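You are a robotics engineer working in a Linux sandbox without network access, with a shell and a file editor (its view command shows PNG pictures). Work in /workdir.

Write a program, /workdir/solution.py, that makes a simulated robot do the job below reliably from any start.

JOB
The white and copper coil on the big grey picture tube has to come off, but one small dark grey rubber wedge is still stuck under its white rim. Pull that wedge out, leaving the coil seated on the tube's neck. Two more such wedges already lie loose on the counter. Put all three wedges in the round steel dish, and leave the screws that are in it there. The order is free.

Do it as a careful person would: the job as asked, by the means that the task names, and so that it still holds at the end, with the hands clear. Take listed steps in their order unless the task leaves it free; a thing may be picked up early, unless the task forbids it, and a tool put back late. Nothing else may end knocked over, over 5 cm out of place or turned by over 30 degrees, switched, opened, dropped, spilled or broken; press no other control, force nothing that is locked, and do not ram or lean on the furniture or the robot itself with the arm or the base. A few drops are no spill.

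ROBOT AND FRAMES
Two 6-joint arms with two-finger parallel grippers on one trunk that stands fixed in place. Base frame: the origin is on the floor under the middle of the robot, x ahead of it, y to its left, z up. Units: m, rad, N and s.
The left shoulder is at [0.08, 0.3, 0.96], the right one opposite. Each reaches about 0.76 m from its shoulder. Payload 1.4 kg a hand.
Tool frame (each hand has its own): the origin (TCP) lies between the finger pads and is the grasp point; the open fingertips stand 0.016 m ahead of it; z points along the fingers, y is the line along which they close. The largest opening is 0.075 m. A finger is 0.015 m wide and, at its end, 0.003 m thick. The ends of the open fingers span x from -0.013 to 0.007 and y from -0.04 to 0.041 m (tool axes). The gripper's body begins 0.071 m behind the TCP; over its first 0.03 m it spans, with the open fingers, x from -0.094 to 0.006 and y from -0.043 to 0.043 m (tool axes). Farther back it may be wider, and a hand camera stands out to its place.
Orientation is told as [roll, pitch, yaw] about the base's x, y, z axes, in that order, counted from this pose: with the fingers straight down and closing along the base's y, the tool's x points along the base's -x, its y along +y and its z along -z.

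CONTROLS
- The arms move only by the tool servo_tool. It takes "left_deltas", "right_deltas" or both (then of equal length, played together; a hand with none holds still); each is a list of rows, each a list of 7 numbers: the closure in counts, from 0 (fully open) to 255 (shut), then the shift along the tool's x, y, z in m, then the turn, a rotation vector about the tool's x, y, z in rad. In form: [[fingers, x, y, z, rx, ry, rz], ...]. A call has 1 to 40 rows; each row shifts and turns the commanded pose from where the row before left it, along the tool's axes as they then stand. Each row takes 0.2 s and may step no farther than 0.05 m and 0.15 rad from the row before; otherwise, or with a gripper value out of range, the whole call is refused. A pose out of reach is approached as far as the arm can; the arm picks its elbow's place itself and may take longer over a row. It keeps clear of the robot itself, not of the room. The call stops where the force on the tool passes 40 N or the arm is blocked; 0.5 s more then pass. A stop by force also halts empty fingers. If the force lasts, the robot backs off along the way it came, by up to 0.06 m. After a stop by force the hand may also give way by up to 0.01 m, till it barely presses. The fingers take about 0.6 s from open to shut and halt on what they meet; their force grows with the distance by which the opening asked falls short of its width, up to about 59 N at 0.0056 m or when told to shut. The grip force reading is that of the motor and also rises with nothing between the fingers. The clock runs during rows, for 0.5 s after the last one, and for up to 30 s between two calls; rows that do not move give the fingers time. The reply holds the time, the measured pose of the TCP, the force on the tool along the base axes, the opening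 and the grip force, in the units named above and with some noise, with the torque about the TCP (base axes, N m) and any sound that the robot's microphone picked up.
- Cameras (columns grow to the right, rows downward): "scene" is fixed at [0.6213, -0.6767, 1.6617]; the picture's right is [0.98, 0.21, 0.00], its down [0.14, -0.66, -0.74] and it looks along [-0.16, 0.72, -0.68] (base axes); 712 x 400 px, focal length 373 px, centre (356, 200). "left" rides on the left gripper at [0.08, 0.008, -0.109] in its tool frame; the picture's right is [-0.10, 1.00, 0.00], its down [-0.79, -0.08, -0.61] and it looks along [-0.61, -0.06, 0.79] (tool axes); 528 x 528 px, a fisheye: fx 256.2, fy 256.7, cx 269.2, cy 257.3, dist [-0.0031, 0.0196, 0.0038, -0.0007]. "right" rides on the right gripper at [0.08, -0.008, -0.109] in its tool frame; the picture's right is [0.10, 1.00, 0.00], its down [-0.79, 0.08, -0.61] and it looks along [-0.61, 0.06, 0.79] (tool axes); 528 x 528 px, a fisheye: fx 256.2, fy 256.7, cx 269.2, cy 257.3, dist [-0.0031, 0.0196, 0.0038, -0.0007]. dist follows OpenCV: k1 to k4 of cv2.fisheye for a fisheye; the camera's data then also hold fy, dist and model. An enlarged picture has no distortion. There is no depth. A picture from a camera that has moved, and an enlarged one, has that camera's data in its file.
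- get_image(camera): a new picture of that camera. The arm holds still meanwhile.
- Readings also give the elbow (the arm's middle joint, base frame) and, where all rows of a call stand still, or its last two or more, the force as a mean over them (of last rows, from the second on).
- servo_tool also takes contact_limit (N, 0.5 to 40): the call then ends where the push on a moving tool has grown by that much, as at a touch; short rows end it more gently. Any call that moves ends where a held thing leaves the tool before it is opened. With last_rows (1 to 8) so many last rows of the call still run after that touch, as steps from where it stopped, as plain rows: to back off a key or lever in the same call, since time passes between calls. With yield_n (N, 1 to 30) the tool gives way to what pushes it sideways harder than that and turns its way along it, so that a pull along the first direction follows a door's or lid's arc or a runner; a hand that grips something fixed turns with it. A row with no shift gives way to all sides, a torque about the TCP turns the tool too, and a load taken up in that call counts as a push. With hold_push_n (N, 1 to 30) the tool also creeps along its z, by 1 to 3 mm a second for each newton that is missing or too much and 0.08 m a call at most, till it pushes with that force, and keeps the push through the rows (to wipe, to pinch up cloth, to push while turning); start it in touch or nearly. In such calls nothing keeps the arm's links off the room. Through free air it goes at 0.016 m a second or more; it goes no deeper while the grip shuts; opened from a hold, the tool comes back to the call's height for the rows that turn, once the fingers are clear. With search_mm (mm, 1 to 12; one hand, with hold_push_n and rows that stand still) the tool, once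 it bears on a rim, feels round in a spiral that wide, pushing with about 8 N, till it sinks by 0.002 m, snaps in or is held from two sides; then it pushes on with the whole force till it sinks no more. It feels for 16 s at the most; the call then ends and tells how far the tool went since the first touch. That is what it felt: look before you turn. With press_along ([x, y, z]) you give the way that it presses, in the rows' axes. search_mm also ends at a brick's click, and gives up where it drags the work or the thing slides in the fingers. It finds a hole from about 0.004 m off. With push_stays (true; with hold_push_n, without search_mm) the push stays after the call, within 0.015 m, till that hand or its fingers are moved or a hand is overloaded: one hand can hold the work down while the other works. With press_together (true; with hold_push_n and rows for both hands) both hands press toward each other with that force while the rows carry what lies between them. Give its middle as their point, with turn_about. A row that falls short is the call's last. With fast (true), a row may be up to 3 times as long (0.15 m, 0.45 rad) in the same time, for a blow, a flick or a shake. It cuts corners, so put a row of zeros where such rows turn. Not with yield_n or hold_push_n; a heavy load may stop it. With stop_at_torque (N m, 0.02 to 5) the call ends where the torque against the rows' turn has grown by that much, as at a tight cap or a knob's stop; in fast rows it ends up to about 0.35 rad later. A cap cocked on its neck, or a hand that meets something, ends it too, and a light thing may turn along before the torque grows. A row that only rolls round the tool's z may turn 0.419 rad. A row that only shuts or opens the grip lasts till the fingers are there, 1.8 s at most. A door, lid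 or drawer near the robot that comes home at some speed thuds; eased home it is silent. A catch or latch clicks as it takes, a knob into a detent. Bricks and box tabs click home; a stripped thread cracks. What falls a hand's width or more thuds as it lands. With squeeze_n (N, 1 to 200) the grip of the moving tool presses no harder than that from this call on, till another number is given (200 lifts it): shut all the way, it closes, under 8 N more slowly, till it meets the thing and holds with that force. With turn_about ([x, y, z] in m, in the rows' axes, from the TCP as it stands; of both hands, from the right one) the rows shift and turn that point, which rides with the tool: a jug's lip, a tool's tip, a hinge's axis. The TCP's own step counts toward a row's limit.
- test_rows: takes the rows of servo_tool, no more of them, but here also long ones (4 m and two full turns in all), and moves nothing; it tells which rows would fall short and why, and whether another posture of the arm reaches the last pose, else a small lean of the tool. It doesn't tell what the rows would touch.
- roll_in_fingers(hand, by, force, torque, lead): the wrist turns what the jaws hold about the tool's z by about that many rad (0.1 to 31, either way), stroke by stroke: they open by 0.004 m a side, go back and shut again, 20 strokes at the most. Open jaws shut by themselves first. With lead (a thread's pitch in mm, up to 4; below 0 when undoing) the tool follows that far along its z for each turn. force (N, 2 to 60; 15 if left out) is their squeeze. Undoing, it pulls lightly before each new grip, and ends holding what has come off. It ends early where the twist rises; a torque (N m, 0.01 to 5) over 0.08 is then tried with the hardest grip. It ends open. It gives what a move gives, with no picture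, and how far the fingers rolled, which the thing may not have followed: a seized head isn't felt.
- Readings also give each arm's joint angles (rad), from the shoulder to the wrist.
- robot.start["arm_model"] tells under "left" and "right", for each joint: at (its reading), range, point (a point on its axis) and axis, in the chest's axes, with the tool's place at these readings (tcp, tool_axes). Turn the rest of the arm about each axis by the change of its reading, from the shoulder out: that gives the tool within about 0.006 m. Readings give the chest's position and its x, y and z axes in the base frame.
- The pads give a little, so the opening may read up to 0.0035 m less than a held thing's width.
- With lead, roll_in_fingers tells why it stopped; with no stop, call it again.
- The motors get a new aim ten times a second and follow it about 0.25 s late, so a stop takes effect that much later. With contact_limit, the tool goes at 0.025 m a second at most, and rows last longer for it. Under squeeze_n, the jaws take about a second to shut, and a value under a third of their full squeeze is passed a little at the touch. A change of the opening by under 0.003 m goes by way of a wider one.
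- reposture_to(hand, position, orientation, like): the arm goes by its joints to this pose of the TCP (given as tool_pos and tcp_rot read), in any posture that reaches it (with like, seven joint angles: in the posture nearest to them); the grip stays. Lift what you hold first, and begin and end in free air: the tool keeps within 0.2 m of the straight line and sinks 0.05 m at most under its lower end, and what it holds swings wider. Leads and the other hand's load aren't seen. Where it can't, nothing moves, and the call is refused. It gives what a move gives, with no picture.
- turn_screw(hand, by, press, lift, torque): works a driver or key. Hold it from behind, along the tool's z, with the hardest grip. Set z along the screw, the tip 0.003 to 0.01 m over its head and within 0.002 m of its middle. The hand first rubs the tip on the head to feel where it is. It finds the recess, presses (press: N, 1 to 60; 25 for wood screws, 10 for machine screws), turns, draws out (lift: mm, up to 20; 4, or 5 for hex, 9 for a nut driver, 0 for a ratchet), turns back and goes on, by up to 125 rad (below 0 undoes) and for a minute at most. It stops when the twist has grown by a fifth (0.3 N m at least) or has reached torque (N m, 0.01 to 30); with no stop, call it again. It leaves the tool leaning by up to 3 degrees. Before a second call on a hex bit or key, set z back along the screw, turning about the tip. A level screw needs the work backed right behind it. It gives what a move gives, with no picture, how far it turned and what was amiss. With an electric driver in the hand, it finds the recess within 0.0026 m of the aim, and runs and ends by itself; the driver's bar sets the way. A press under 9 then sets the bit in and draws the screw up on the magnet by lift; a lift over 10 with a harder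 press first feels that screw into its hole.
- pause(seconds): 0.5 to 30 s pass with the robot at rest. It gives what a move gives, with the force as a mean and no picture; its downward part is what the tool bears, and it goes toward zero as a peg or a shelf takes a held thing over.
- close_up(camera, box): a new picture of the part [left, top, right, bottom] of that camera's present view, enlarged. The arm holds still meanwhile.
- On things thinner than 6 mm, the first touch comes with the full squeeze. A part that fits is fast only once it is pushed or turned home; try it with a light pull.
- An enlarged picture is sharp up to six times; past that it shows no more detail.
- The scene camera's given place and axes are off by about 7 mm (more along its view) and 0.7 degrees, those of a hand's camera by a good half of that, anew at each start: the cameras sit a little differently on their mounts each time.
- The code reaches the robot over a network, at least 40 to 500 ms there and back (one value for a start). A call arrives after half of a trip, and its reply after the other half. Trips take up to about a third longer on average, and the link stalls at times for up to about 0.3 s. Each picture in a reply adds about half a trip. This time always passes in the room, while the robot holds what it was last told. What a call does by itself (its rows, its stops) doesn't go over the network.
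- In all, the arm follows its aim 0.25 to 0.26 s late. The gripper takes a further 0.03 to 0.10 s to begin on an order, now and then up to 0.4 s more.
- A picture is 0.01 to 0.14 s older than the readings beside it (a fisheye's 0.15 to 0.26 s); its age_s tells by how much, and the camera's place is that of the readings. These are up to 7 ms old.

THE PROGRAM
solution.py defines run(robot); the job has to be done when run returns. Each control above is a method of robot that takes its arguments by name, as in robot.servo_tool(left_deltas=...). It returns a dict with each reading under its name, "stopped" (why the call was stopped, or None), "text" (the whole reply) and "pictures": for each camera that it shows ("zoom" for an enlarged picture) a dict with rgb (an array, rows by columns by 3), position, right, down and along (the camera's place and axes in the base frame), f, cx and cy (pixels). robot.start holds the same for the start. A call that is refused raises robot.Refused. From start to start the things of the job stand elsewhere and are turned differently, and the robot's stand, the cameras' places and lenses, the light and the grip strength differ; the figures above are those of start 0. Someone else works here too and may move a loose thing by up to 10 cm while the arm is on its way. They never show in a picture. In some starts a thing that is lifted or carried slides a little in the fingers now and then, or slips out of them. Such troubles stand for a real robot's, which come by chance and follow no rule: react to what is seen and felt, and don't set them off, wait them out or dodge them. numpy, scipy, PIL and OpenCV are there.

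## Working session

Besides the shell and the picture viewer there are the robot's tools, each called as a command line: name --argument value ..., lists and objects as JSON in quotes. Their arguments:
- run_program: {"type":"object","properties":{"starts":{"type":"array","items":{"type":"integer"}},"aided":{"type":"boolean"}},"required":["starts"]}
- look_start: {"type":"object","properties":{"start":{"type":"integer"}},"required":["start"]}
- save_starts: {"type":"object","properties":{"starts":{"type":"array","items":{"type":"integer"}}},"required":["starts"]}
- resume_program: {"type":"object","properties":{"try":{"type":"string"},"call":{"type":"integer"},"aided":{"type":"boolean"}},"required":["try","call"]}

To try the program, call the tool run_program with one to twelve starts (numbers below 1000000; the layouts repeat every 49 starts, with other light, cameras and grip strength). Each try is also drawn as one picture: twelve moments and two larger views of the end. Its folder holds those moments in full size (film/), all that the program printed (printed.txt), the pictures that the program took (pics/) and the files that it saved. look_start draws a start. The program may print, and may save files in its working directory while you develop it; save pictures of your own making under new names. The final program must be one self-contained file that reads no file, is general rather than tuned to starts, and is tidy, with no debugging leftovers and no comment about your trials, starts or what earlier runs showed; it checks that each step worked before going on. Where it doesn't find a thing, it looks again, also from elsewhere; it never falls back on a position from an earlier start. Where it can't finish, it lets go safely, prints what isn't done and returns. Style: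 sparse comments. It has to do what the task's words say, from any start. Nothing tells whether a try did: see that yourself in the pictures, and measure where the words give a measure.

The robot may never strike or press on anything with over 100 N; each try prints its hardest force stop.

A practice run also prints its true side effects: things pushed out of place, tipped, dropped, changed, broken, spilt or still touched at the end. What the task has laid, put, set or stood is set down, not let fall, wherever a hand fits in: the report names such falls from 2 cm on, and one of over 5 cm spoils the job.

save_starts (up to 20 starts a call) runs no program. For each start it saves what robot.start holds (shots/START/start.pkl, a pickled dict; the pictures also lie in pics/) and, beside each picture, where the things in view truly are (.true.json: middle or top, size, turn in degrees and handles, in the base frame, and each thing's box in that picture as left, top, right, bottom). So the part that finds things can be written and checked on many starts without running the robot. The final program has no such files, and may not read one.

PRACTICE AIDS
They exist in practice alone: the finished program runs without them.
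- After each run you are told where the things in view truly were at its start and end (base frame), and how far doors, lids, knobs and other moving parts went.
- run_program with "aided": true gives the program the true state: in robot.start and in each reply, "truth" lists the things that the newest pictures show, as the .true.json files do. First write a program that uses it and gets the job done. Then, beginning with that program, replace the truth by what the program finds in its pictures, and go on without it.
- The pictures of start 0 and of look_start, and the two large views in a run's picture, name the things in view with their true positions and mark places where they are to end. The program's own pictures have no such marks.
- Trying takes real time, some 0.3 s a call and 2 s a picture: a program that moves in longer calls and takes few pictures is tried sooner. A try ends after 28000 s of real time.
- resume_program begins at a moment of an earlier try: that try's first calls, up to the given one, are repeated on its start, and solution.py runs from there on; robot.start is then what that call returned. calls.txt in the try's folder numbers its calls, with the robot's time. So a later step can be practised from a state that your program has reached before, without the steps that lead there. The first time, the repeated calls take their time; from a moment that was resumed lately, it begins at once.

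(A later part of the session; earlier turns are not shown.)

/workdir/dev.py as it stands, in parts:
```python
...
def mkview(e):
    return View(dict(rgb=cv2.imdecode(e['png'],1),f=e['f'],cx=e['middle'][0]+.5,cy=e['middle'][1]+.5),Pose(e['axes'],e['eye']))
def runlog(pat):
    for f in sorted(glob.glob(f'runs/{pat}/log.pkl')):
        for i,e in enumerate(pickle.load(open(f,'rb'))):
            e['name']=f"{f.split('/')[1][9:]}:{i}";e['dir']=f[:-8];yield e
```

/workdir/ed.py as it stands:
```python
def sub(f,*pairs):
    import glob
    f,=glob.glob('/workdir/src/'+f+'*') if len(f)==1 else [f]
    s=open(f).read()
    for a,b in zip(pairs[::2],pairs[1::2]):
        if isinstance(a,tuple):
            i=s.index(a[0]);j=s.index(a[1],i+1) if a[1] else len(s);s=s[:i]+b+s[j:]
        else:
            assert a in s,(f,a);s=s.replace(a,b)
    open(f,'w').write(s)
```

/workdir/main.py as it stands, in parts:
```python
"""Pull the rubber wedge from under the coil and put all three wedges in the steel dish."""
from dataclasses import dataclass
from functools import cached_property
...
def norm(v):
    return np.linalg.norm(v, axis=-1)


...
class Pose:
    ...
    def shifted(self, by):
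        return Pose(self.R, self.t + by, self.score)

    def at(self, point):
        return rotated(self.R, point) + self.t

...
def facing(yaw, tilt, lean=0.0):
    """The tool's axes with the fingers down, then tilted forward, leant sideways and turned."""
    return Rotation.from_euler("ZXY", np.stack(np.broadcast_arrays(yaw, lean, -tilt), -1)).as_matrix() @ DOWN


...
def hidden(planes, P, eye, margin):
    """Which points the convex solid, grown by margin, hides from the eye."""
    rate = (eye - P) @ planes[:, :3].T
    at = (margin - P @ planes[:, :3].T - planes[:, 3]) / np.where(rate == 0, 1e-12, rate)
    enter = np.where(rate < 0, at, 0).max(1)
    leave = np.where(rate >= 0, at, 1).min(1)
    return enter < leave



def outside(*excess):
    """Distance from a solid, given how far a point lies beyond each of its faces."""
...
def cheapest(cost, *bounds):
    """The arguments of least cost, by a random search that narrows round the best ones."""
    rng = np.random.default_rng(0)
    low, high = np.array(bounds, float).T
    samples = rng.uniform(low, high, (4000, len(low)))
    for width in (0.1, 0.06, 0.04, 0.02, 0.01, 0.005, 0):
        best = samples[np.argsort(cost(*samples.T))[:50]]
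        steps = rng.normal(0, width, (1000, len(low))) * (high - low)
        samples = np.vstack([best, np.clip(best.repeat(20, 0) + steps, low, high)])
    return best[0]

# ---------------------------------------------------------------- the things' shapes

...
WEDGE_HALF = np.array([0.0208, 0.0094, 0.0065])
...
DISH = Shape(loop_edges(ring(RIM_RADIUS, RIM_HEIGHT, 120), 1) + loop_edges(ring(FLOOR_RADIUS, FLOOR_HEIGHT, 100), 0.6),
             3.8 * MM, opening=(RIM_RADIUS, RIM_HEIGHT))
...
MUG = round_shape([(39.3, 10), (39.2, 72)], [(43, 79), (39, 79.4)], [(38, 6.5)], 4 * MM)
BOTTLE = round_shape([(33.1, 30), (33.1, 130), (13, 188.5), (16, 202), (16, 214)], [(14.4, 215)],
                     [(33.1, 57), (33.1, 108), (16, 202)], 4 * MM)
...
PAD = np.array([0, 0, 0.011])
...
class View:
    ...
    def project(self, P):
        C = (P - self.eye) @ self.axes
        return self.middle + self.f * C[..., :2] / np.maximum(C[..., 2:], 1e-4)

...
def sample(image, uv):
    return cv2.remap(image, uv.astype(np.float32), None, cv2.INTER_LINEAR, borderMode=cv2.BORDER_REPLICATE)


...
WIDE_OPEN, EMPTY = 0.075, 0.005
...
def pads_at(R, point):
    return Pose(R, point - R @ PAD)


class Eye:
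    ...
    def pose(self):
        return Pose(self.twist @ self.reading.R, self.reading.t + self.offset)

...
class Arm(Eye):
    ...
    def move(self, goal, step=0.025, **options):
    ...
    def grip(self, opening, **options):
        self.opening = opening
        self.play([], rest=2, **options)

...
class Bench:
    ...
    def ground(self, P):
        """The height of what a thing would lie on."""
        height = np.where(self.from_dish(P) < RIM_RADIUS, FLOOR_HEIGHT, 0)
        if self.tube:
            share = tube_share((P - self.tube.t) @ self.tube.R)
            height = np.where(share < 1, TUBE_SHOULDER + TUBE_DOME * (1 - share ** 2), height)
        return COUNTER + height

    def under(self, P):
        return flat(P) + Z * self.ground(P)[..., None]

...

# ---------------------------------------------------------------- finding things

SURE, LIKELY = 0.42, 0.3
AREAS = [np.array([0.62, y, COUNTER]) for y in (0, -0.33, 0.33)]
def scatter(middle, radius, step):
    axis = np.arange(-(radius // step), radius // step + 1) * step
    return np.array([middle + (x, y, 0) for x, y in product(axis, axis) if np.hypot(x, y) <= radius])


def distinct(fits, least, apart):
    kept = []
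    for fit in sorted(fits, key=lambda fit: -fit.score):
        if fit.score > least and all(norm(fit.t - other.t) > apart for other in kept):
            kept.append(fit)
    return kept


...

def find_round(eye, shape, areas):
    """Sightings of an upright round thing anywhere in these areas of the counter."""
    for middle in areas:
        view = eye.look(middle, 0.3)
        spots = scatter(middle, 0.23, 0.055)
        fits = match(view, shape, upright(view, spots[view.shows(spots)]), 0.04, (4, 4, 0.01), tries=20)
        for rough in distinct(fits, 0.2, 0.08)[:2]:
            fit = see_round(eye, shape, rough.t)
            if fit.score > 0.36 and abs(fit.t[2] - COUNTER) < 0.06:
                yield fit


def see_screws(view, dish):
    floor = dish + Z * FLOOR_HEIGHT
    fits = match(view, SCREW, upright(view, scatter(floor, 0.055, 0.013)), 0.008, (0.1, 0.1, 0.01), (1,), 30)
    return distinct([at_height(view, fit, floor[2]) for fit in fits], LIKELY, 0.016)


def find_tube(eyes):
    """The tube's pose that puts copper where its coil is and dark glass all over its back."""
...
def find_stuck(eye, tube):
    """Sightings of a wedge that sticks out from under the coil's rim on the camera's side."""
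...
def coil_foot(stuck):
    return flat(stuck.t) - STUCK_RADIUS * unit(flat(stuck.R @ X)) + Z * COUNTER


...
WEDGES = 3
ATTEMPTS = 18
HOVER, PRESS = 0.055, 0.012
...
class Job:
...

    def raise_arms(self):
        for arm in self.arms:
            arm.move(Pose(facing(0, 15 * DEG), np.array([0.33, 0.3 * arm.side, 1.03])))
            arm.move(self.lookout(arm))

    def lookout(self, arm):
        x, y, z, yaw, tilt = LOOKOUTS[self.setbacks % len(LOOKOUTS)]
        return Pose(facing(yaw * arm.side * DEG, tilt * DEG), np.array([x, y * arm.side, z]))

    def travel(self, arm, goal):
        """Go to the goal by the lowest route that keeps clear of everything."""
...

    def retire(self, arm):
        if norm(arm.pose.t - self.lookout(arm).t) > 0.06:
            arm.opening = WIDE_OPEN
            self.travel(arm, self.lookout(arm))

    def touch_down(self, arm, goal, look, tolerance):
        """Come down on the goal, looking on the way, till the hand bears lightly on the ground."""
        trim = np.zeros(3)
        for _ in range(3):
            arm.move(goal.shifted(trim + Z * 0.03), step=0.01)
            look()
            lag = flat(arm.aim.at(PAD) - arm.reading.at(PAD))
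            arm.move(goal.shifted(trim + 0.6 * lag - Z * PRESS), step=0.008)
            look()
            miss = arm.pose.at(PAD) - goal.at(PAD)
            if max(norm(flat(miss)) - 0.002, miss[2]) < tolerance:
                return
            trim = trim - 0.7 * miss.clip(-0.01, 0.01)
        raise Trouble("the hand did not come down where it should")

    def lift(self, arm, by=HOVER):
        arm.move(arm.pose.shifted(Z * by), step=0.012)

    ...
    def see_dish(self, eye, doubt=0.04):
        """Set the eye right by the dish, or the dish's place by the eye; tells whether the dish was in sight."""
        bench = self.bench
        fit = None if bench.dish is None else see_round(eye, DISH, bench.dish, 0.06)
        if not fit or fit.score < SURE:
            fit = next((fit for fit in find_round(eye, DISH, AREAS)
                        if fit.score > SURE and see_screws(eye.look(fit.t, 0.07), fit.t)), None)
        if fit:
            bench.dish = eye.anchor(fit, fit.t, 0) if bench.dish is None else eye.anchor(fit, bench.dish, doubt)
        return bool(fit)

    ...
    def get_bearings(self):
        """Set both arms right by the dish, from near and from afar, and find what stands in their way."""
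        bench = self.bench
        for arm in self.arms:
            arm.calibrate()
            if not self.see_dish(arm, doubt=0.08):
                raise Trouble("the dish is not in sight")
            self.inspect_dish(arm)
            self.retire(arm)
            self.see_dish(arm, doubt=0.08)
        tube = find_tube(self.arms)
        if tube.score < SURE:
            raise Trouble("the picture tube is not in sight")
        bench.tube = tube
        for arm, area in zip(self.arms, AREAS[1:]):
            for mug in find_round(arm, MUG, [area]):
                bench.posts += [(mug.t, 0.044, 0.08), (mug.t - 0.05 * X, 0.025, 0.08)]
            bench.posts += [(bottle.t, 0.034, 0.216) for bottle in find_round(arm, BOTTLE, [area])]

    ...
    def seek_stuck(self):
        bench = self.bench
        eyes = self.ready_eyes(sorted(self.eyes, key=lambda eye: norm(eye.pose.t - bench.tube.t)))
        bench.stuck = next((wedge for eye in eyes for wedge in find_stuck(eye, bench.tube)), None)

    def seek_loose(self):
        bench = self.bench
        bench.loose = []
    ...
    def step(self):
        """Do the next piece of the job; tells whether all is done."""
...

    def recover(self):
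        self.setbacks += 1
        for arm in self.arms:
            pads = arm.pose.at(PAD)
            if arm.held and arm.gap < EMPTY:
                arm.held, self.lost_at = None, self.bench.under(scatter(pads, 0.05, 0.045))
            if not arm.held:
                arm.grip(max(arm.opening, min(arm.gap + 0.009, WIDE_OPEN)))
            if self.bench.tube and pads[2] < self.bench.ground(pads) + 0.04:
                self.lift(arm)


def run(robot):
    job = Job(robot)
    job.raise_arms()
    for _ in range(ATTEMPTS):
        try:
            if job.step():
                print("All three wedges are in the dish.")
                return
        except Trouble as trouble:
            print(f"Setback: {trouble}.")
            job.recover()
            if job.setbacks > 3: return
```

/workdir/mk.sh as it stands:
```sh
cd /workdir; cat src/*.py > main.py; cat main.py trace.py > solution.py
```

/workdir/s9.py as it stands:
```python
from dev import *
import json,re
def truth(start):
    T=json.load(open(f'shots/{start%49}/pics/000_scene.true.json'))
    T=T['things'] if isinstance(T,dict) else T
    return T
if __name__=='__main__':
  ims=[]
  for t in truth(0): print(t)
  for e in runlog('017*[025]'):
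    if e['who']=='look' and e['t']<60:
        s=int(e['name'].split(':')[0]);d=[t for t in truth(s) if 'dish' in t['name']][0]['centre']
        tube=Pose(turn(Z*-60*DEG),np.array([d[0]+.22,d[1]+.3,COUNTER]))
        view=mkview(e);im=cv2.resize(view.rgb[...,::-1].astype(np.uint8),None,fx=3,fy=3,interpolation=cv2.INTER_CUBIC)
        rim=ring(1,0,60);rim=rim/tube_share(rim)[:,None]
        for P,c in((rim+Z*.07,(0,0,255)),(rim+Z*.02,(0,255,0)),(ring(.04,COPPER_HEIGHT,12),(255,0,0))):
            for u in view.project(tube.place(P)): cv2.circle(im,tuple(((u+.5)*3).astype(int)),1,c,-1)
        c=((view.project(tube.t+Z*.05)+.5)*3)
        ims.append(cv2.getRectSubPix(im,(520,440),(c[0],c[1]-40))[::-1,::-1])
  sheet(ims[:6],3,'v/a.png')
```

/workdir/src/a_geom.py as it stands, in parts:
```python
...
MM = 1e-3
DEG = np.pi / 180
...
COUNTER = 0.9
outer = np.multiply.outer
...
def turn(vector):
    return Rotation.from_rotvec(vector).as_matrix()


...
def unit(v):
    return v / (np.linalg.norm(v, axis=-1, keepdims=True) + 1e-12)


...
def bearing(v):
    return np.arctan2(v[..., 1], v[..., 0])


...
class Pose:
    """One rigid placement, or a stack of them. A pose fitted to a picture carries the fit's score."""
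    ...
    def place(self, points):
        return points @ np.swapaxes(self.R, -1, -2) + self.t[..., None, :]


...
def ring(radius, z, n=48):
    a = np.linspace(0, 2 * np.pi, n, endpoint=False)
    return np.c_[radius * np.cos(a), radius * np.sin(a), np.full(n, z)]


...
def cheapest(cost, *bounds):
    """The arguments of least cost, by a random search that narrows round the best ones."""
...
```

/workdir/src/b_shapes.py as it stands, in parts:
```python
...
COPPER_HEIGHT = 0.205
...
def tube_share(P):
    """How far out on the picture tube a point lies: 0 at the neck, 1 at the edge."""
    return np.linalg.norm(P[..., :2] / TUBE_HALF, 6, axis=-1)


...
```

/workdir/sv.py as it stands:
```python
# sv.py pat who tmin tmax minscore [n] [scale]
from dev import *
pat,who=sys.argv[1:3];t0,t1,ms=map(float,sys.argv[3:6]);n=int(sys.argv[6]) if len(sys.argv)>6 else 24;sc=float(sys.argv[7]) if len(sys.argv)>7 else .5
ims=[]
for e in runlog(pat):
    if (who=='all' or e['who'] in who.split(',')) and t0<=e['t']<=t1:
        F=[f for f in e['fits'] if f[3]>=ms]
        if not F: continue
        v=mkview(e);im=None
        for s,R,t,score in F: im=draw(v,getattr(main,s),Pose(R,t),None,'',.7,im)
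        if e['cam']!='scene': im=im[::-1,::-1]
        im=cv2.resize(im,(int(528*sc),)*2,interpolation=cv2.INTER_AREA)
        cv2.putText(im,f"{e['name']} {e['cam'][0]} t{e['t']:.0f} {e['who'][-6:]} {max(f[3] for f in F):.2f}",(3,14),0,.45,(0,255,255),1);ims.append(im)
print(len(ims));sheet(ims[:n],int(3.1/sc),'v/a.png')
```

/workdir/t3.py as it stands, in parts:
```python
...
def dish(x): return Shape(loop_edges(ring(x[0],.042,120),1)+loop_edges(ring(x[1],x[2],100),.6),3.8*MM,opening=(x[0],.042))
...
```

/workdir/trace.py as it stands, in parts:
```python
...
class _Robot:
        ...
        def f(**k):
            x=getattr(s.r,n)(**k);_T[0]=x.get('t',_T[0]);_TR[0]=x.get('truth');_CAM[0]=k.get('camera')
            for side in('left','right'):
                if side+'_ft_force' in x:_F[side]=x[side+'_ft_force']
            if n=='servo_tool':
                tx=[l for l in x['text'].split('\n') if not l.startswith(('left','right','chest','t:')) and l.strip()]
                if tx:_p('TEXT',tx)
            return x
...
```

View /workdir/v/a.png

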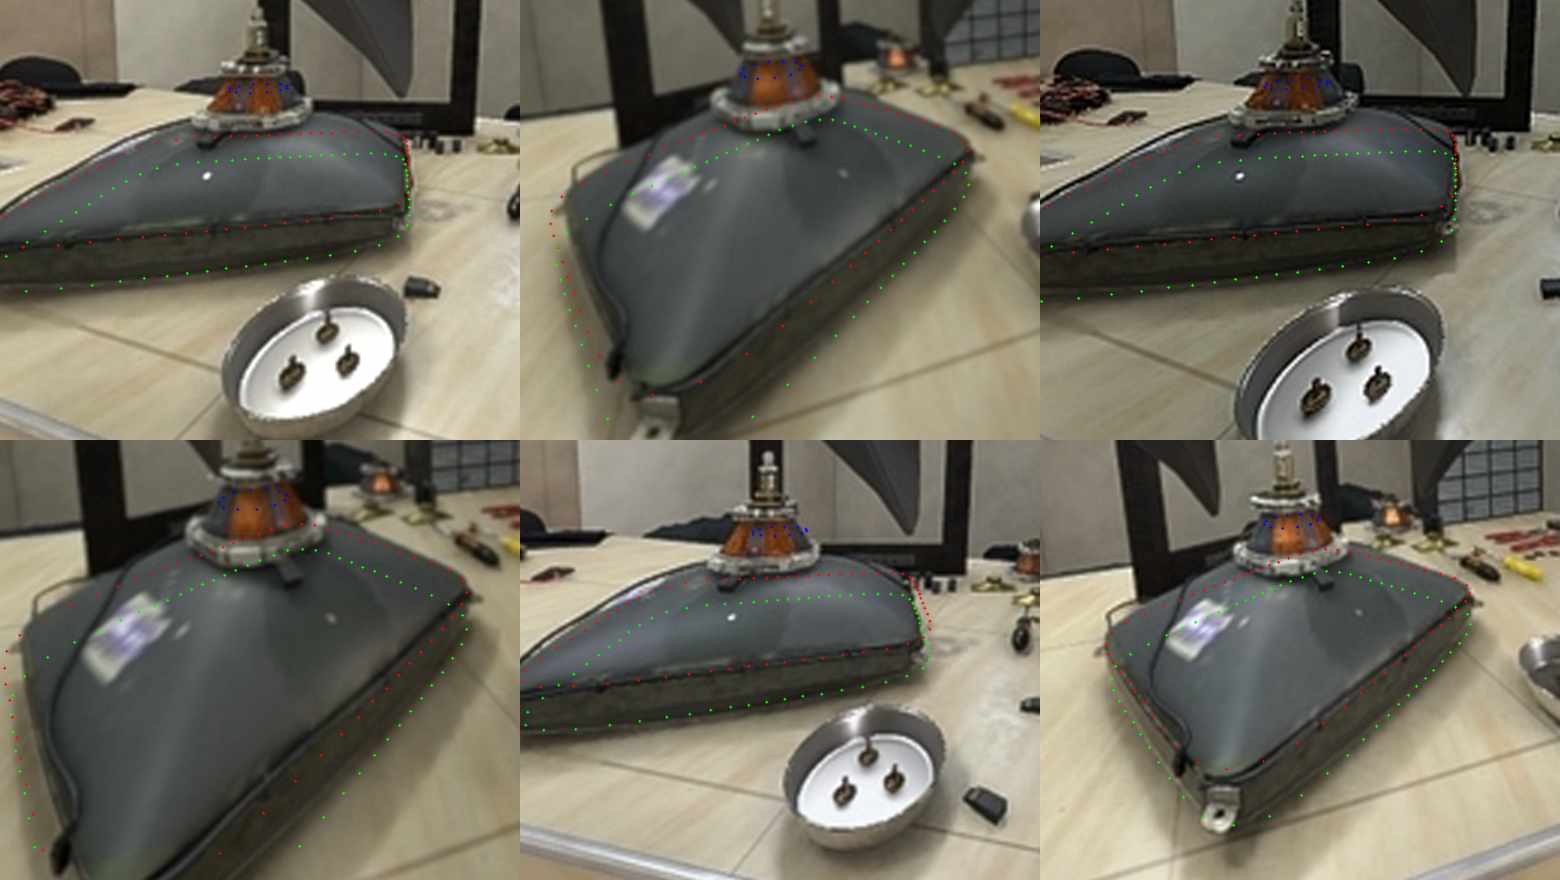

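```bash
cd /workdir && cat > e.py <<'E'
from ed import sub
sub('b','COPPER_HEIGHT = 0.205','COPPER_HEIGHT = 0.196')
sub('g',('def find_tube','def find_stuck'),'''def find_tube(eyes):
    """The tube's pose that puts copper where its coil is and its dark band behind bright counter."""
    edge = ring(1, 0, 60)
    edge /= tube_share(edge)[:, None]
    coil = np.vstack([ring(r, COPPER_HEIGHT + z, 8) for r in (0.015, 0.04) for z in (-0.008, 0.008)])
    maps = []
    for eye in eyes:
        view = eye.look(np.array([0.7, 0.7 * eye.pose.t[1], COUNTER + 0.08]), 0.45)
        red, green, blue = np.moveaxis(view.smooth + 10, -1, 0)
        copper = ((red / green - 1.25) * 3).clip(0, 1) * (green > 1.15 * blue)
        maps.append((view, cv2.GaussianBlur(copper, (0, 0), 3), np.log(red)))

    def tube(x, y, yaw):
        return Pose(turn(outer(yaw, Z)), np.stack(np.broadcast_arrays(x, y, COUNTER), -1))

    def likeness(pose, view, copper, tone):
        band, counter = pose.place(edge + Z * 0.04), pose.place(edge * 1.05)
        front = (unit(counter - band + Z * 0.04) * unit(view.eye - band)).sum(-1).clip(0)
        contrast = (sample(tone, view.project(counter)) - sample(tone, view.project(band))).clip(0, 0.7) / 0.7
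        return sample(copper, view.project(pose.place(coil))).mean(-1) * (contrast * front).sum(-1) / (front.sum(-1) + 1)

    def cost(*choice):
        return -np.mean([np.sqrt(likeness(tube(*choice), *each)) for each in maps], 0)

    best = cheapest(cost, (0.55, 0.92), (-0.5, 0.5), (-2, 2))
    return Pose(tube(*best).R, tube(*best).t, -cost(*best[:, None])[0])


''')
E
python e.py; sh mk.sh; cat > s10.py <<'E'
from dev import *
from s9 import truth
import collections
V=collections.defaultdict(list)
for e in runlog(sys.argv[1]):
    if e['who']=='look' and e['t']<62: V[e['dir']].append(e)
class E:
    def __init__(s,e): s.v=mkview(e);s.pose=Pose(LEVEL,s.v.eye)
    def look(s,*a): return s.v
for k,es in V.items():
    s=int(k.split('start')[1]);d=[t for t in truth(s) if 'dish' in t['name']][0]['centre']
    for sel in (es[:2],es[1:2],es[:1]):
        t0=time.time();f=find_tube([E(e) for e in sel]);print(s,[e['cam'] for e in sel],((f.t-[d[0]+.22,d[1]+.3,.9])/MM).round(),(bearing(f.R@X)/DEG).round(),round(f.score,2),round(time.time()-t0,1))
E
python s10.py '017*'
```

```text
0 ['right', 'left'] [-7. -3.  0.] -65.0 0.68 0.3
0 ['left'] [-2. -6.  0.] -62.0 0.67 0.1
0 ['right'] [1. 4. 0.] -62.0 0.7 0.1
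2 ['right', 'left'] [-1. -3.  0.] -62.0 0.67 0.2
2 ['left'] [ 11. -14.   0.] -60.0 0.68 0.1
2 ['right'] [-4. -5.  0.] 113.0 0.68 0.1
22 ['right', 'left'] [-20.   4.   0.] -65.0 0.66 0.2
22 ['left'] [-7. -4.  0.] -60.0 0.64 0.1
22 ['right'] [-11.  11.   0.] -61.0 0.69 0.1
5 ['right', 'left'] [-9. -4.  0.] -61.0 0.69 0.2
5 ['left'] [-12.  -4.   0.] -55.0 0.68 0.1
5 ['right'] [-10.   1.   0.] 113.0 0.72 0.1
```

```bash
cd /workdir && cat > e.py <<'E'
from ed import sub
sub('a','from dataclasses','from contextlib import suppress\nfrom dataclasses','    return enter < leave\n\n\n\n','    return enter < leave\n\n\n','    return best[0]\n','    return best[0]\n\n')
sub('g','\n# ---------------------------------------------------------------- finding things','# ---------------------------------------------------------------- finding things',
 'def find_round(eye, shape, areas):','def find_round(eye, shape, areas, least):','fit.score > 0.36','fit.score > least')
sub('h',('    def raise_arms','    def lookout'),'',
('    def retire','    def touch_down'),'''    def retire(self, arm):
        arm.opening = WIDE_OPEN
        if self.bench.dish is None:
            arm.move(Pose(facing(0, 15 * DEG), np.array([0.33, 0.3 * arm.side, COUNTER + 0.13])))
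            arm.move(self.lookout(arm))
        elif norm(arm.pose.t - self.lookout(arm).t) > 0.06:
            self.travel(arm, self.lookout(arm))

''',
'''            fit = next((fit for fit in find_round(eye, DISH, AREAS)
                        if fit.score > SURE and see_screws(eye.look(fit.t, 0.07), fit.t)), None)
''','''            fits = find_round(eye, DISH, AREAS, SURE)
            fit = next((fit for fit in fits if see_screws(eye.look(fit.t, 0.07), fit.t)), None)
''',
'find_round(arm, MUG, [area])','find_round(arm, MUG, [area], 0.48)','find_round(arm, BOTTLE, [area])','find_round(arm, BOTTLE, [area], 0.36)',
'''find_stuck(eye, bench.tube)), None)
''','''find_stuck(eye, bench.tube)), None)
        if bench.stuck:
            bench.tube.t = coil_foot(bench.stuck)
''',
('    def recover',None),'''    def recover(self):
        """Open the hands that hold nothing and take them up from the ground."""
        for arm in self.arms:
            pads = arm.pose.at(PAD)
            if arm.held and arm.gap < EMPTY:
                arm.held, self.lost_at = None, self.bench.under(scatter(pads, 0.05, 0.045))
            if not arm.held:
                arm.grip(max(arm.opening, min(arm.gap + 0.009, WIDE_OPEN)))
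            if self.bench.tube and pads[2] < self.bench.ground(pads) + 0.04:
                self.lift(arm)

    def set_aside(self, arm):
        """Lay the held wedge on the open counter behind the dish."""
        spots = self.bench.dish + ring(0.13, WEDGE_HALF[2])
        spot = max(spots[spots[:, 0] > self.bench.dish[0]], key=self.bench.room)
        goal = pads_at(facing(bearing(spot - arm.base), 35 * DEG), spot)
        self.travel(arm, goal.shifted(Z * HOVER))
        arm.move(goal.shifted(-Z * PRESS), step=0.008)
        arm.grip(arm.gap + 0.02)
        arm.held = None


def run(robot):
    job = Job(robot)
    troubles = Trouble, robot.Refused
    for _ in range(ATTEMPTS):
        try:
            if job.setbacks:
                job.recover()
            if job.step():
                print("All three wedges are in the dish.")
                return
        except troubles as trouble:
            print(f"Setback: {trouble}.")
            job.setbacks += 1
    for arm in job.arms:
        with suppress(*troubles):
            job.recover()
            if arm.held:
                job.set_aside(arm)
            job.retire(arm)
    print(f"Not done: {len(job.bench.stowed)} of the {WEDGES} wedges were last seen in the dish"
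          + ("." if job.freed else ", and the stuck one was not pulled out."))
''')
E
python e.py; echo "ATTEMPTS=9" >> trace.py; sh mk.sh; tail -3 trace.py; python -c "import main"; grep -n -B3 -A1 '^# ----' main.py | head -60
```

```text
    try:_run(_Robot(robot))
    finally:_pickle.dump(_LOG,open('log.pkl','wb'));print('t',_T[0],'pics',len(_LOG),'cpu',round(_time.process_time()-t0))
ATTEMPTS=9
21-    """A step did not work."""
22-
23-
24:# ---------------------------------------------------------------- geometry
25-
--
120-    return best[0]
121-
122-
123:# ---------------------------------------------------------------- the things' shapes
124-
--
236-PAD = np.array([0, 0, 0.011])
237-
238-
239:# ---------------------------------------------------------------- pictures
240-
--
405-        fits.append(fit)
406-    return sorted(fits, key=lambda fit: -fit.score)
407-
408:# ---------------------------------------------------------------- the arms
409-
--
560-            self.mount.score = fit.score
561-
562-
563:# ---------------------------------------------------------------- what stands where
564-
--
613-        return (np.minimum(self.room(P, but), over_ground) - balls[:, 3]).min(-1)
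614-
615-
616:# ---------------------------------------------------------------- planning
617-
--
703-    start, stroke = nudge(*best)
704-    return Plan(cost(*best), arm, start, 0, bench.clearance(start, balls, wedge), stroke)
705-
706:# ---------------------------------------------------------------- finding things
707-
--
837-    return [spot for spot in spots if unit(view.eye - spot) @ bench.slope(spot) @ Z > 0.3]
838-
839-
840:# ---------------------------------------------------------------- the job
841-
```

run_program --starts '[1,3,4,6,27,132,16,20]'

```text
start 1: the program ran to its end; ended at 368 s after 171 calls; force stops 0; side effects: none; picture: runs/018_start1/film.png
truly, at the start (base frame, m): rubber wedge middle [0.651, 0.269, 1.05], turned -167.0 degrees; steel parts dish middle [0.52, -0.01, 0.921], turned -90.0 degrees; rubber wedge middle [0.691, -0.055, 0.907], turned -40.0 degrees; rubber wedge middle [0.659, -0.118, 0.906], turned -109.0 degrees; enamel mug middle [0.52, -0.405, 0.94], turned -180.0 degrees; tube screw middle [0.52, -0.036, 0.925], turned -90.0 degrees; tube screw middle [0.497, 0.003, 0.925], turned -10.0 degrees; stove kettle middle [0.545, -0.555, 1.012], turned 180.0 degrees; water bottle middle [0.64, -0.405, 1.006], turned -90.0 degrees; kettle lid middle [0.528, -0.555, 1.037], turned 180.0 degrees; tube screw middle [0.543, 0.003, 0.925], turned -50.0 degrees; lid middle [0.64, -0.405, 1.11], turned -90.0 degrees; picture tube middle [0.766, 0.3, 1.066], turned -60.0 degrees
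truly, at the end (base frame, m): rubber wedge middle [0.49, -0.038, 0.921], turned 115.0 degrees; steel parts dish middle [0.52, -0.01, 0.921], turned -90.0 degrees; rubber wedge middle [0.558, -0.028, 0.921], turned -126.0 degrees; rubber wedge middle [0.53, 0.033, 0.92], turned -173.0 degrees; lid middle [0.64, -0.405, 1.11], turned -90.0 degrees; deflection yoke middle [0.74, 0.29, 1.11], turned -60.0 degrees; kettle lid middle [0.528, -0.555, 1.037], turned 180.0 degrees; water bottle middle [0.64, -0.405, 1.006], turned -90.0 degrees; enamel mug middle [0.52, -0.405, 0.94], turned -180.0 degrees; stove kettle middle [0.545, -0.555, 1.012], turned 180.0 degrees; degaussing lead middle [0.779, 0.351, 1.006]; picture tube middle [0.766, 0.3, 1.066], turned -60.0 degrees; tube screw middle [0.52, -0.036, 0.925], turned -90.0 degrees
truly, parts that move: yoke clamp screw turns from 0 (shut) to 1080 (open) degrees: 0 at the start, 0 to 0 on the way, 0 at the end
Setback: the hand did not come down where it should.
All three wedges are in the dish.
t 368.0 pics 83 cpu 70

start 3: the program ran to its end; ended at 259 s after 120 calls; force stops 0; side effects: none; picture: runs/018_start3/film.png
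truly, at the start (base frame, m): rubber wedge middle [0.651, 0.269, 1.05], turned -167.0 degrees; steel parts dish middle [0.52, -0.01, 0.921], turned -90.0 degrees; rubber wedge middle [0.678, -0.093, 0.907], turned 61.0 degrees; rubber wedge middle [0.641, -0.149, 0.906], turned -1.0 degrees; enamel mug middle [0.52, -0.405, 0.94], turned -180.0 degrees; tube screw middle [0.52, -0.036, 0.925], turned -90.0 degrees; tube screw middle [0.497, 0.003, 0.925], turned -10.0 degrees; stove kettle middle [0.545, -0.555, 1.012], turned 180.0 degrees; water bottle middle [0.64, -0.405, 1.006], turned -90.0 degrees; kettle lid middle [0.528, -0.555, 1.037], turned 180.0 degrees; tube screw middle [0.543, 0.003, 0.925], turned -50.0 degrees; picture tube middle [0.766, 0.3, 1.066], turned -60.0 degrees
truly, at the end (base frame, m): rubber wedge middle [0.651, 0.269, 1.05], turned -167.0 degrees; steel parts dish middle [0.52, -0.01, 0.921], turned -90.0 degrees; rubber wedge middle [0.678, -0.093, 0.907], turned 61.0 degrees; rubber wedge middle [0.641, -0.149, 0.906], turned -1.0 degrees; lid middle [0.64, -0.405, 1.11], turned -90.0 degrees; yoke clamp screw middle [0.744, 0.264, 1.159], turned to 0.0 degrees (shut 0.0, open 1080.0); enamel mug middle [0.52, -0.405, 0.94], turned -180.0 degrees; deflection yoke middle [0.74, 0.29, 1.11], turned -60.0 degrees; kettle lid middle [0.528, -0.555, 1.037], turned 180.0 degrees; tube screw middle [0.497, 0.003, 0.925], turned -10.0 degrees; water bottle middle [0.64, -0.405, 1.006], turned -90.0 degrees; tube screw middle [0.543, 0.003, 0.925], turned -50.0 degrees; tube screw middle [0.52, -0.036, 0.925], turned -90.0 degrees; stove kettle middle [0.545, -0.555, 1.012], turned 180.0 degrees; picture tube middle [0.766, 0.3,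 1.066], turned -60.0 degrees
truly, parts that move: yoke clamp screw turns from 0 (shut) to 1080 (open) degrees: 0 at the start, 0 to 0 on the way, 0 at the end
Setback: the dish is not in sight.
Setback: the dish is not in sight.
Setback: the dish is not in sight.
Setback: the dish is not in sight.
Setback: the dish is not in sight.
Setback: the dish is not in sight.
Setback: the dish is not in sight.
Setback: the dish is not in sight.
Setback: the dish is not in sight.
Not done: 0 of the 3 wedges were last seen in the dish, and the stuck one was not pulled out.
t 258.8 pics 72 cpu 15

start 4: the program ran to its end; ended at 251 s after 137 calls; force stops 0; side effects: none; picture: runs/018_start4/film.png
truly, at the start (base frame, m): rubber wedge middle [0.701, 0.219, 1.05], turned -167.0 degrees; steel parts dish middle [0.57, -0.06, 0.921], turned -90.0 degrees; rubber wedge middle [0.696, -0.109, 0.907], turned 41.0 degrees; rubber wedge middle [0.633, -0.273, 0.906], turned -1.0 degrees; enamel mug middle [0.57, -0.455, 0.94], turned -180.0 degrees; tube screw middle [0.57, -0.086, 0.925], turned -90.0 degrees; tube screw middle [0.547, -0.047, 0.925], turned -10.0 degrees; tube screw middle [0.593, -0.047, 0.925], turned -50.0 degrees; water bottle middle [0.69, -0.455, 1.006], turned -90.0 degrees; stove kettle middle [0.595, -0.605, 1.012], turned 180.0 degrees; kettle lid middle [0.578, -0.605, 1.037], turned 180.0 degrees; lid middle [0.69, -0.455, 1.11], turned -90.0 degrees; picture tube middle [0.816, 0.25, 1.066], turned -60.0 degrees; deflection yoke middle [0.79, 0.24, 1.11], turned -60.0 degrees; degaussing lead middle [0.829, 0.301, 1.006]
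truly, at the end (base frame, m): rubber wedge middle [0.545, -0.085, 0.921], turned 101.0 degrees; steel parts dish middle [0.57, -0.06, 0.921], turned -90.0 degrees; rubber wedge middle [0.578, -0.021, 0.921], turned -2.0 degrees; rubber wedge middle [0.609, -0.08, 0.92], turned 49.0 degrees; lid middle [0.69, -0.455, 1.11], turned -90.0 degrees; enamel mug middle [0.57, -0.455, 0.94], turned -180.0 degrees; water bottle middle [0.69, -0.455, 1.006], turned -90.0 degrees; kettle lid middle [0.578, -0.605, 1.037], turned 180.0 degrees; deflection yoke middle [0.79, 0.24, 1.11], turned -60.0 degrees; stove kettle middle [0.595, -0.605, 1.012], turned 180.0 degrees; tube screw middle [0.57, -0.086, 0.925], turned -90.0 degrees; tube screw middle [0.548, -0.047, 0.925], turned -10.0 degrees; picture tube middle [0.816, 0.25, 1.066], turned -60.0 degrees; degaussing lead middle [0.829, 0.301, 1.006]
truly, parts that move: yoke clamp screw turns from 0 (shut) to 1080 (open) degrees: 0 at the start, 0 to 0 on the way, -0 at the end
Setback: the wedge is no longer where it was seen.
All three wedges are in the dish.
t 250.8 pics 75 cpu 52

start 6: the program ran to its end; ended at 299 s after 163 calls; force stops 0; side effects: none; picture: runs/018_start6/film.png
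truly, at the start (base frame, m): rubber wedge middle [0.651, 0.219, 1.05], turned -167.0 degrees; steel parts dish middle [0.52, -0.06, 0.921], turned -90.0 degrees; rubber wedge middle [0.679, -0.11, 0.907], turned -59.0 degrees; rubber wedge middle [0.662, -0.243, 0.906], turned -35.0 degrees; enamel mug middle [0.52, -0.455, 0.94], turned -180.0 degrees; tube screw middle [0.52, -0.086, 0.925], turned -90.0 degrees; tube screw middle [0.497, -0.047, 0.925], turned -10.0 degrees; tube screw middle [0.543, -0.047, 0.925], turned -50.0 degrees; water bottle middle [0.64, -0.455, 1.006], turned -90.0 degrees; stove kettle middle [0.545, -0.605, 1.012], turned 180.0 degrees; kettle lid middle [0.528, -0.605, 1.037], turned 180.0 degrees; lid middle [0.64, -0.455, 1.11], turned -90.0 degrees; picture tube middle [0.766, 0.25, 1.066], turned -60.0 degrees
truly, at the end (base frame, m): rubber wedge middle [0.492, -0.087, 0.921], turned 99.0 degrees; steel parts dish middle [0.52, -0.06, 0.921], turned -90.0 degrees; rubber wedge middle [0.525, -0.015, 0.921], turned -2.0 degrees; rubber wedge middle [0.555, -0.086, 0.92], turned 54.0 degrees; deflection yoke middle [0.74, 0.24, 1.11], turned -60.0 degrees; lid middle [0.64, -0.455, 1.11], turned -90.0 degrees; tube screw middle [0.52, -0.086, 0.925], turned -90.0 degrees; tube screw middle [0.498, -0.047, 0.925], turned -10.0 degrees; tube screw middle [0.543, -0.047, 0.925], turned -50.0 degrees; water bottle middle [0.64, -0.455, 1.006], turned -90.0 degrees; picture tube middle [0.766, 0.25, 1.066], turned -60.0 degrees; degaussing lead middle [0.779, 0.301, 1.006]
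truly, parts that move: yoke clamp screw turns from 0 (shut) to 1080 (open) degrees: 0 at the start, 0 to 0 on the way, 0 at the end
Setback: the wedge is no longer where it was seen.
Setback: the wedge is not in the fingers.
All three wedges are in the dish.
t 299.2 pics 91 cpu 57

start 27: the program ran to its end; ended at 226 s after 119 calls; force stops 0; side effects: none; picture: runs/018_start27/film.png
truly, at the start (base frame, m): rubber wedge middle [0.651, 0.169, 1.05], turned -167.0 degrees; steel parts dish middle [0.52, -0.11, 0.921], turned -90.0 degrees; rubber wedge middle [0.6, -0.239, 0.907], turned 145.0 degrees; rubber wedge middle [0.581, -0.35, 0.906], turned -111.0 degrees; tube screw middle [0.52, -0.136, 0.925], turned -90.0 degrees; tube screw middle [0.497, -0.097, 0.925], turned -10.0 degrees; enamel mug middle [0.52, -0.505, 0.94], turned -180.0 degrees; tube screw middle [0.543, -0.097, 0.925], turned -50.0 degrees; water bottle middle [0.64, -0.505, 1.006], turned -90.0 degrees; stove kettle middle [0.545, -0.655, 1.012], turned 180.0 degrees; kettle lid middle [0.528, -0.655, 1.037], turned 180.0 degrees
truly, at the end (base frame, m): rubber wedge middle [0.494, -0.137, 0.921], turned 102.0 degrees; steel parts dish middle [0.52, -0.11, 0.921], turned -90.0 degrees; rubber wedge middle [0.559, -0.128, 0.921], turned -130.0 degrees; rubber wedge middle [0.512, -0.07, 0.92], turned -3.0 degrees; tube screw middle [0.52, -0.136, 0.925], turned -90.0 degrees; tube screw middle [0.497, -0.097, 0.925], turned -10.0 degrees; tube screw middle [0.542, -0.097, 0.925], turned -50.0 degrees; lid middle [0.64, -0.505, 1.11], turned -90.0 degrees; deflection yoke middle [0.74, 0.19, 1.11], turned -60.0 degrees; enamel mug middle [0.52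, -0.505, 0.94], turned -180.0 degrees; water bottle middle [0.64, -0.505, 1.006], turned -90.0 degrees; picture tube middle [0.766, 0.2, 1.066], turned -60.0 degrees
truly, parts that move: yoke clamp screw turns from 0 (shut) to 1080 (open) degrees: 0 at the start, 0 to 0 on the way, 0 at the end
All three wedges are in the dish.
t 225.5 pics 68 cpu 44

start 132: the program ran to its end; ended at 228 s after 119 calls; force stops 0; side effects: none; picture: runs/018_start132/film.png
truly, at the start (base frame, m): rubber wedge middle [0.601, 0.219, 1.05], turned -167.0 degrees; steel parts dish middle [0.47, -0.06, 0.921], turned -90.0 degrees; rubber wedge middle [0.628, -0.219, 0.907], turned 105.0 degrees; rubber wedge middle [0.638, -0.326, 0.906], turned 6.0 degrees; enamel mug middle [0.47, -0.455, 0.94], turned -180.0 degrees; tube screw middle [0.47, -0.086, 0.925], turned -90.0 degrees; tube screw middle [0.447, -0.047, 0.925], turned -10.0 degrees; tube screw middle [0.493, -0.047, 0.925], turned -50.0 degrees; water bottle middle [0.59, -0.455, 1.006], turned -90.0 degrees; stove kettle middle [0.495, -0.605, 1.012], turned 180.0 degrees; kettle lid middle [0.478, -0.605, 1.037], turned 180.0 degrees; lid middle [0.59, -0.455, 1.11], turned -90.0 degrees; picture tube middle [0.716, 0.25, 1.066], turned -60.0 degrees; deflection yoke middle [0.69, 0.24, 1.11], turned -60.0 degrees; degaussing lead middle [0.729, 0.301, 1.006]
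truly, at the end (base frame, m): rubber wedge middle [0.439, -0.086, 0.921], turned 116.0 degrees; steel parts dish middle [0.47, -0.06, 0.921], turned -90.0 degrees; rubber wedge middle [0.506, -0.083, 0.921], turned 60.0 degrees; rubber wedge middle [0.47, -0.021, 0.92], turned -3.0 degrees; lid middle [0.59, -0.455, 1.11], turned -90.0 degrees; deflection yoke middle [0.69, 0.24, 1.11], turned -60.0 degrees; tube screw middle [0.47, -0.086, 0.925], turned -90.0 degrees; enamel mug middle [0.47, -0.455, 0.94], turned -180.0 degrees; tube screw middle [0.447, -0.047, 0.925], turned -10.0 degrees; water bottle middle [0.59, -0.455, 1.006], turned -90.0 degrees; tube screw middle [0.492, -0.047, 0.925], turned -50.0 degrees; picture tube middle [0.716, 0.25, 1.066], turned -60.0 degrees; kettle lid middle [0.478, -0.605, 1.037], turned 180.0 degrees; degaussing lead middle [0.729, 0.301, 1.006]; stove kettle middle [0.495, -0.605, 1.012], turned 180.0 degrees
truly, parts that move: yoke clamp screw turns from 0 (shut) to 1080 (open) degrees: 0 at the start, 0 to 0 on the way, 0 at the end
All three wedges are in the dish.
t 228.4 pics 68 cpu 45

start 16: the program ran to its end; ended at 219 s after 110 calls; force stops 0; side effects: none; picture: runs/018_start16/film.png
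truly, at the start (base frame, m): rubber wedge middle [0.651, 0.269, 1.05], turned -167.0 degrees; steel parts dish middle [0.52, -0.01, 0.921], turned -90.0 degrees; rubber wedge middle [0.638, -0.05, 0.907], turned 8.0 degrees; rubber wedge middle [0.652, -0.13, 0.906], turned 170.0 degrees; enamel mug middle [0.52, -0.405, 0.94], turned -180.0 degrees; tube screw middle [0.52, -0.036, 0.925], turned -90.0 degrees; tube screw middle [0.497, 0.003, 0.925], turned -10.0 degrees; stove kettle middle [0.545, -0.555, 1.012], turned 180.0 degrees; water bottle middle [0.64, -0.405, 1.006], turned -90.0 degrees; kettle lid middle [0.528, -0.555, 1.037], turned 180.0 degrees; tube screw middle [0.543, 0.003, 0.925], turned -50.0 degrees; lid middle [0.64, -0.405, 1.11], turned -90.0 degrees; picture tube middle [0.766, 0.3, 1.066], turned -60.0 degrees
truly, at the end (base frame, m): rubber wedge middle [0.532, 0.03, 0.921], turned -178.0 degrees; steel parts dish middle [0.52, -0.01, 0.921], turned -90.0 degrees; rubber wedge middle [0.49, -0.027, 0.921], turned -26.0 degrees; rubber wedge middle [0.561, -0.024, 0.92], turned -133.0 degrees; lid middle [0.64, -0.405, 1.11], turned -90.0 degrees; enamel mug middle [0.52, -0.405, 0.94], turned -180.0 degrees; water bottle middle [0.64, -0.405, 1.006], turned -90.0 degrees; deflection yoke middle [0.74, 0.29, 1.11], turned -60.0 degrees; kettle lid middle [0.528, -0.555, 1.037], turned 180.0 degrees; tube screw middle [0.521, -0.036, 0.925], turned -90.0 degrees; tube screw middle [0.498, 0.003, 0.925], turned -10.0 degrees; stove kettle middle [0.545, -0.555, 1.012], turned 180.0 degrees; tube screw middle [0.543, 0.003, 0.925], turned -50.0 degrees; picture tube middle [0.766, 0.3, 1.066], turned -60.0 degrees
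truly, parts that move: yoke clamp screw turns from 0 (shut) to 1080 (open) degrees: 0 at the start, 0 to 0 on the way, 0 at the end
All three wedges are in the dish.
t 218.9 pics 59 cpu 45

start 20: the program ran to its end; ended at 235 s after 131 calls; force stops 0; side effects: none; picture: runs/018_start20/film.png
truly, at the start (base frame, m): rubber wedge middle [0.701, 0.269, 1.05], turned -167.0 degrees; steel parts dish middle [0.57, -0.01, 0.921], turned -90.0 degrees; rubber wedge middle [0.715, -0.204, 0.907], turned -106.0 degrees; rubber wedge middle [0.7, -0.141, 0.906], turned 3.0 degrees; enamel mug middle [0.57, -0.405, 0.94], turned -180.0 degrees; tube screw middle [0.57, -0.036, 0.925], turned -90.0 degrees; water bottle middle [0.69, -0.405, 1.006], turned -90.0 degrees; stove kettle middle [0.595, -0.555, 1.012], turned 180.0 degrees; tube screw middle [0.547, 0.003, 0.925], turned -10.0 degrees; kettle lid middle [0.578, -0.555, 1.037], turned 180.0 degrees; tube screw middle [0.593, 0.003, 0.925], turned -50.0 degrees; lid middle [0.69, -0.405, 1.11], turned -90.0 degrees; picture tube middle [0.816, 0.3, 1.066], turned -60.0 degrees; deflection yoke middle [0.79, 0.29, 1.11], turned -60.0 degrees
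truly, at the end (base frame, m): rubber wedge middle [0.584, 0.031, 0.921], turned 177.0 degrees; steel parts dish middle [0.57, -0.01, 0.921], turned -90.0 degrees; rubber wedge middle [0.544, -0.037, 0.921], turned -111.0 degrees; rubber wedge middle [0.608, -0.033, 0.92], turned 45.0 degrees; lid middle [0.69, -0.405, 1.11], turned -90.0 degrees; enamel mug middle [0.569, -0.406, 0.94], turned -179.0 degrees; tube screw middle [0.57, -0.036, 0.925], turned -90.0 degrees; kettle lid middle [0.578, -0.555, 1.037], turned 180.0 degrees; tube screw middle [0.548, 0.003, 0.925], turned -10.0 degrees; water bottle middle [0.69, -0.405, 1.006], turned -90.0 degrees; deflection yoke middle [0.79, 0.29, 1.11], turned -60.0 degrees; tube screw middle [0.593, 0.003, 0.925], turned -50.0 degrees
truly, parts that move: yoke clamp screw turns from 0 (shut) to 1080 (open) degrees: 0 at the start, 0 to 0 on the way, 0 at the end
All three wedges are in the dish.
t 234.9 pics 73 cpu 51
```

```bash
cd /workdir && cut -c1-200 runs/018_start3/trace.txt | head -50; python sv.py 018_start3 all 0 70 0 18 .5
```

```text
  3.5  play right pad [ 0.333 -0.3    1.015] [ 0. 14. -0.] lag [-1.  0.  4.] F [3.0, 0.6, -0.2] gap 74.8
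  7.7  play right pad [ 0.388 -0.248  1.213] [ 8. 46. -0.] lag [-1. -1. -0.] F [0.3, -1.2, 1.6] gap 74.8
 11.3  play left pad [0.333 0.3   1.015] [-0. 14.  0.] lag [0. 0. 5.] F [-0.2, -1.0, -1.5] gap 75.0
 15.4  play left pad [0.389 0.249 1.213] [-8. 46.  0.] lag [-1. -0. -0.] F [-1.0, 1.4, -2.6] gap 75.0
 15.4  get_bearings 
 15.4    see_round right DISH -> <[0.583 0.064 0.841] [-135.   -5.    1.] 0.49>
 15.4    see_screws -> [<[0.616 0.056 0.854] [-139.   -0.   -0.] 0.32>]
 15.4    anchor right 0.49 twist [ 4.6 -3.   0. ] offset [ 0.  0. 22.]
 15.4    inspect_dish  right
 26.7      play right pad [0.604 0.09  1.03 ] [35. 63.  0.] lag [-1.  3. -5.] F [5.2, 4.1, 2.8] gap 74.8
 26.7      see_round right DISH -> <[0.624 0.06  0.839] [-140.   -2.    4.] 0.33>
 26.7      see_round right DISH -> <[0.61  0.177 0.913] [-123.   -6.    1.] 0.18>
 26.7      see_round right DISH -> <[0.717 0.181 0.879] [-147.   -8.    1.] 0.15>
 26.7      see_round right DISH -> <[0.747 0.253 0.883] [-136.   -3.   -2.] 0.23>
 26.7      see_round right DISH -> <[0.786 0.387 0.851] [-127.   -4.   -3.] 0.22>
 26.7      TROUBLE inspect_dish the dish is not in sight
 34.7  play right pad [0.603 0.09  1.029] [36. 62.  0.] lag [-1.  2. -4.] F [-3.1, -2.5, -0.5] gap 74.8
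 36.1  play left pad [0.388 0.249 1.213] [-8. 46.  0.] lag [-1.  0. -0.] F [-0.2, -0.3, 0.0] gap 75.0
 44.4  play right pad [ 0.474 -0.328  1.241] [15. 55.  0.] lag [-5.  0.  2.] F [2.5, 0.2, 2.9] gap 74.8
 49.8  play left pad [0.467 0.326 1.243] [-15.  57.   1.] lag [2. 1. 0.] F [-1.8, -0.8, -2.1] gap 75.0
 49.8  get_bearings 
 49.8    see_round right DISH -> <[0.598 0.1   0.888] [-120.    1.    6.] 0.41>
 49.8    see_round right DISH -> <[0.582 0.084 0.896] [-118.   -3.    3.] 0.42>
 49.8    see_screws -> [<[0.567 0.122 0.91 ] [-115.   -0.    0.] 0.35> <[0.627 0.126 0.91 ] [-121.   -0.    0.] 0.33> <[0.596 0.066 0.91 ] [-122.    0.    0.] 0.32> <[0.608 0.085 0.91 ] [-120.    0.  
 49.8    anchor right 0.42 twist [ 8.7 -1.9 -4. ] offset [ 0. -8. -3.]
 49.8    inspect_dish  right
 62.2      play right pad [0.603 0.09  1.016] [36. 66. -0.] lag [-1.  2.  9.] F [6.5, 4.4, 1.8] gap 74.8
 62.2      see_round right DISH -> <[0.588 0.086 0.921] [-140.   -5.    0.] 0.18>
 62.2      see_round right DISH -> <[0.852 0.343 0.979] [-135.    3.   -4.] 0.06>
 62.2      TROUBLE inspect_dish the dish is not in sight
 67.9  play right pad [0.603 0.091 1.016] [36. 66. -0.] lag [-1.  2.  9.] F [5.5, 2.8, 1.0] gap 74.8
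 69.2  play left pad [0.467 0.327 1.244] [-15.  57.   1.] lag [2. 1. 0.] F [-1.3, -0.4, -2.8] gap 75.0
 76.0  play right pad [ 0.494 -0.195  1.291] [ 1. 72.  2.] lag [-5. -5.  4.] F [1.4, 0.7, -0.2] gap 74.8
 81.7  play left pad [0.492 0.2   1.289] [-0. 69. -1.] lag [-3.  0.  6.] F [3.9, 0.0, 3.9] gap 75.0
 81.7  get_bearings 
 81.7    see_round right DISH -> <[0. 0. 0.] [0. 0. 0.] 0.00>
 81.7    see_round right DISH -> <[ 0.763 -0.433  0.953] [150.   3.  -7.] 0.22>
 81.7    TROUBLE get_bearings the dish is not in sight
 87.8  play right pad [ 0.494 -0.196  1.292] [ 1. 72.  2.] lag [-5. -4.  3.] F [1.1, 1.4, 1.2] gap 74.8
 89.2  play left pad [0.492 0.2   1.289] [-0. 69. -1.] lag [-2.  0.  5.] F [3.7, 0.3, 3.9] gap 75.0
 93.5  play right pad [ 0.39  -0.246  1.21 ] [ 8. 49.  0.] lag [-2. -3.  2.] F [3.9, 1.3, 5.6] gap 74.8
 98.3  play left pad [0.391 0.248 1.211] [-8. 46.  0.] lag [-3.  1.  1.] F [4.1, -1.4, 3.8] gap 75.0
 98.3  get_bearings 
 98.3    see_round right DISH -> <[0.601 0.083 0.905] [-134.    1.   -5.] 0.48>
 98.3    anchor right 0.48 twist [ 4.8 -5.   0.8] offset [9. 8. 2.]
 98.3    inspect_dish  right
107.2      play right pad [0.602 0.089 1.029] [35. 64. -0.] lag [ 0.  4. -4.] F [-6.5, -5.6, -2.1] gap 74.8
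107.2      see_round right DISH -> <[0.575 0.12  0.905] [-139.   -5.   -4.] 0.23>
107.2      see_round right DISH -> <[0.843 0.202 0.962] [-145.   -1.   -1.] 0.00>
107.2      TROUBLE inspect_dish the dish is not in sight
22
```

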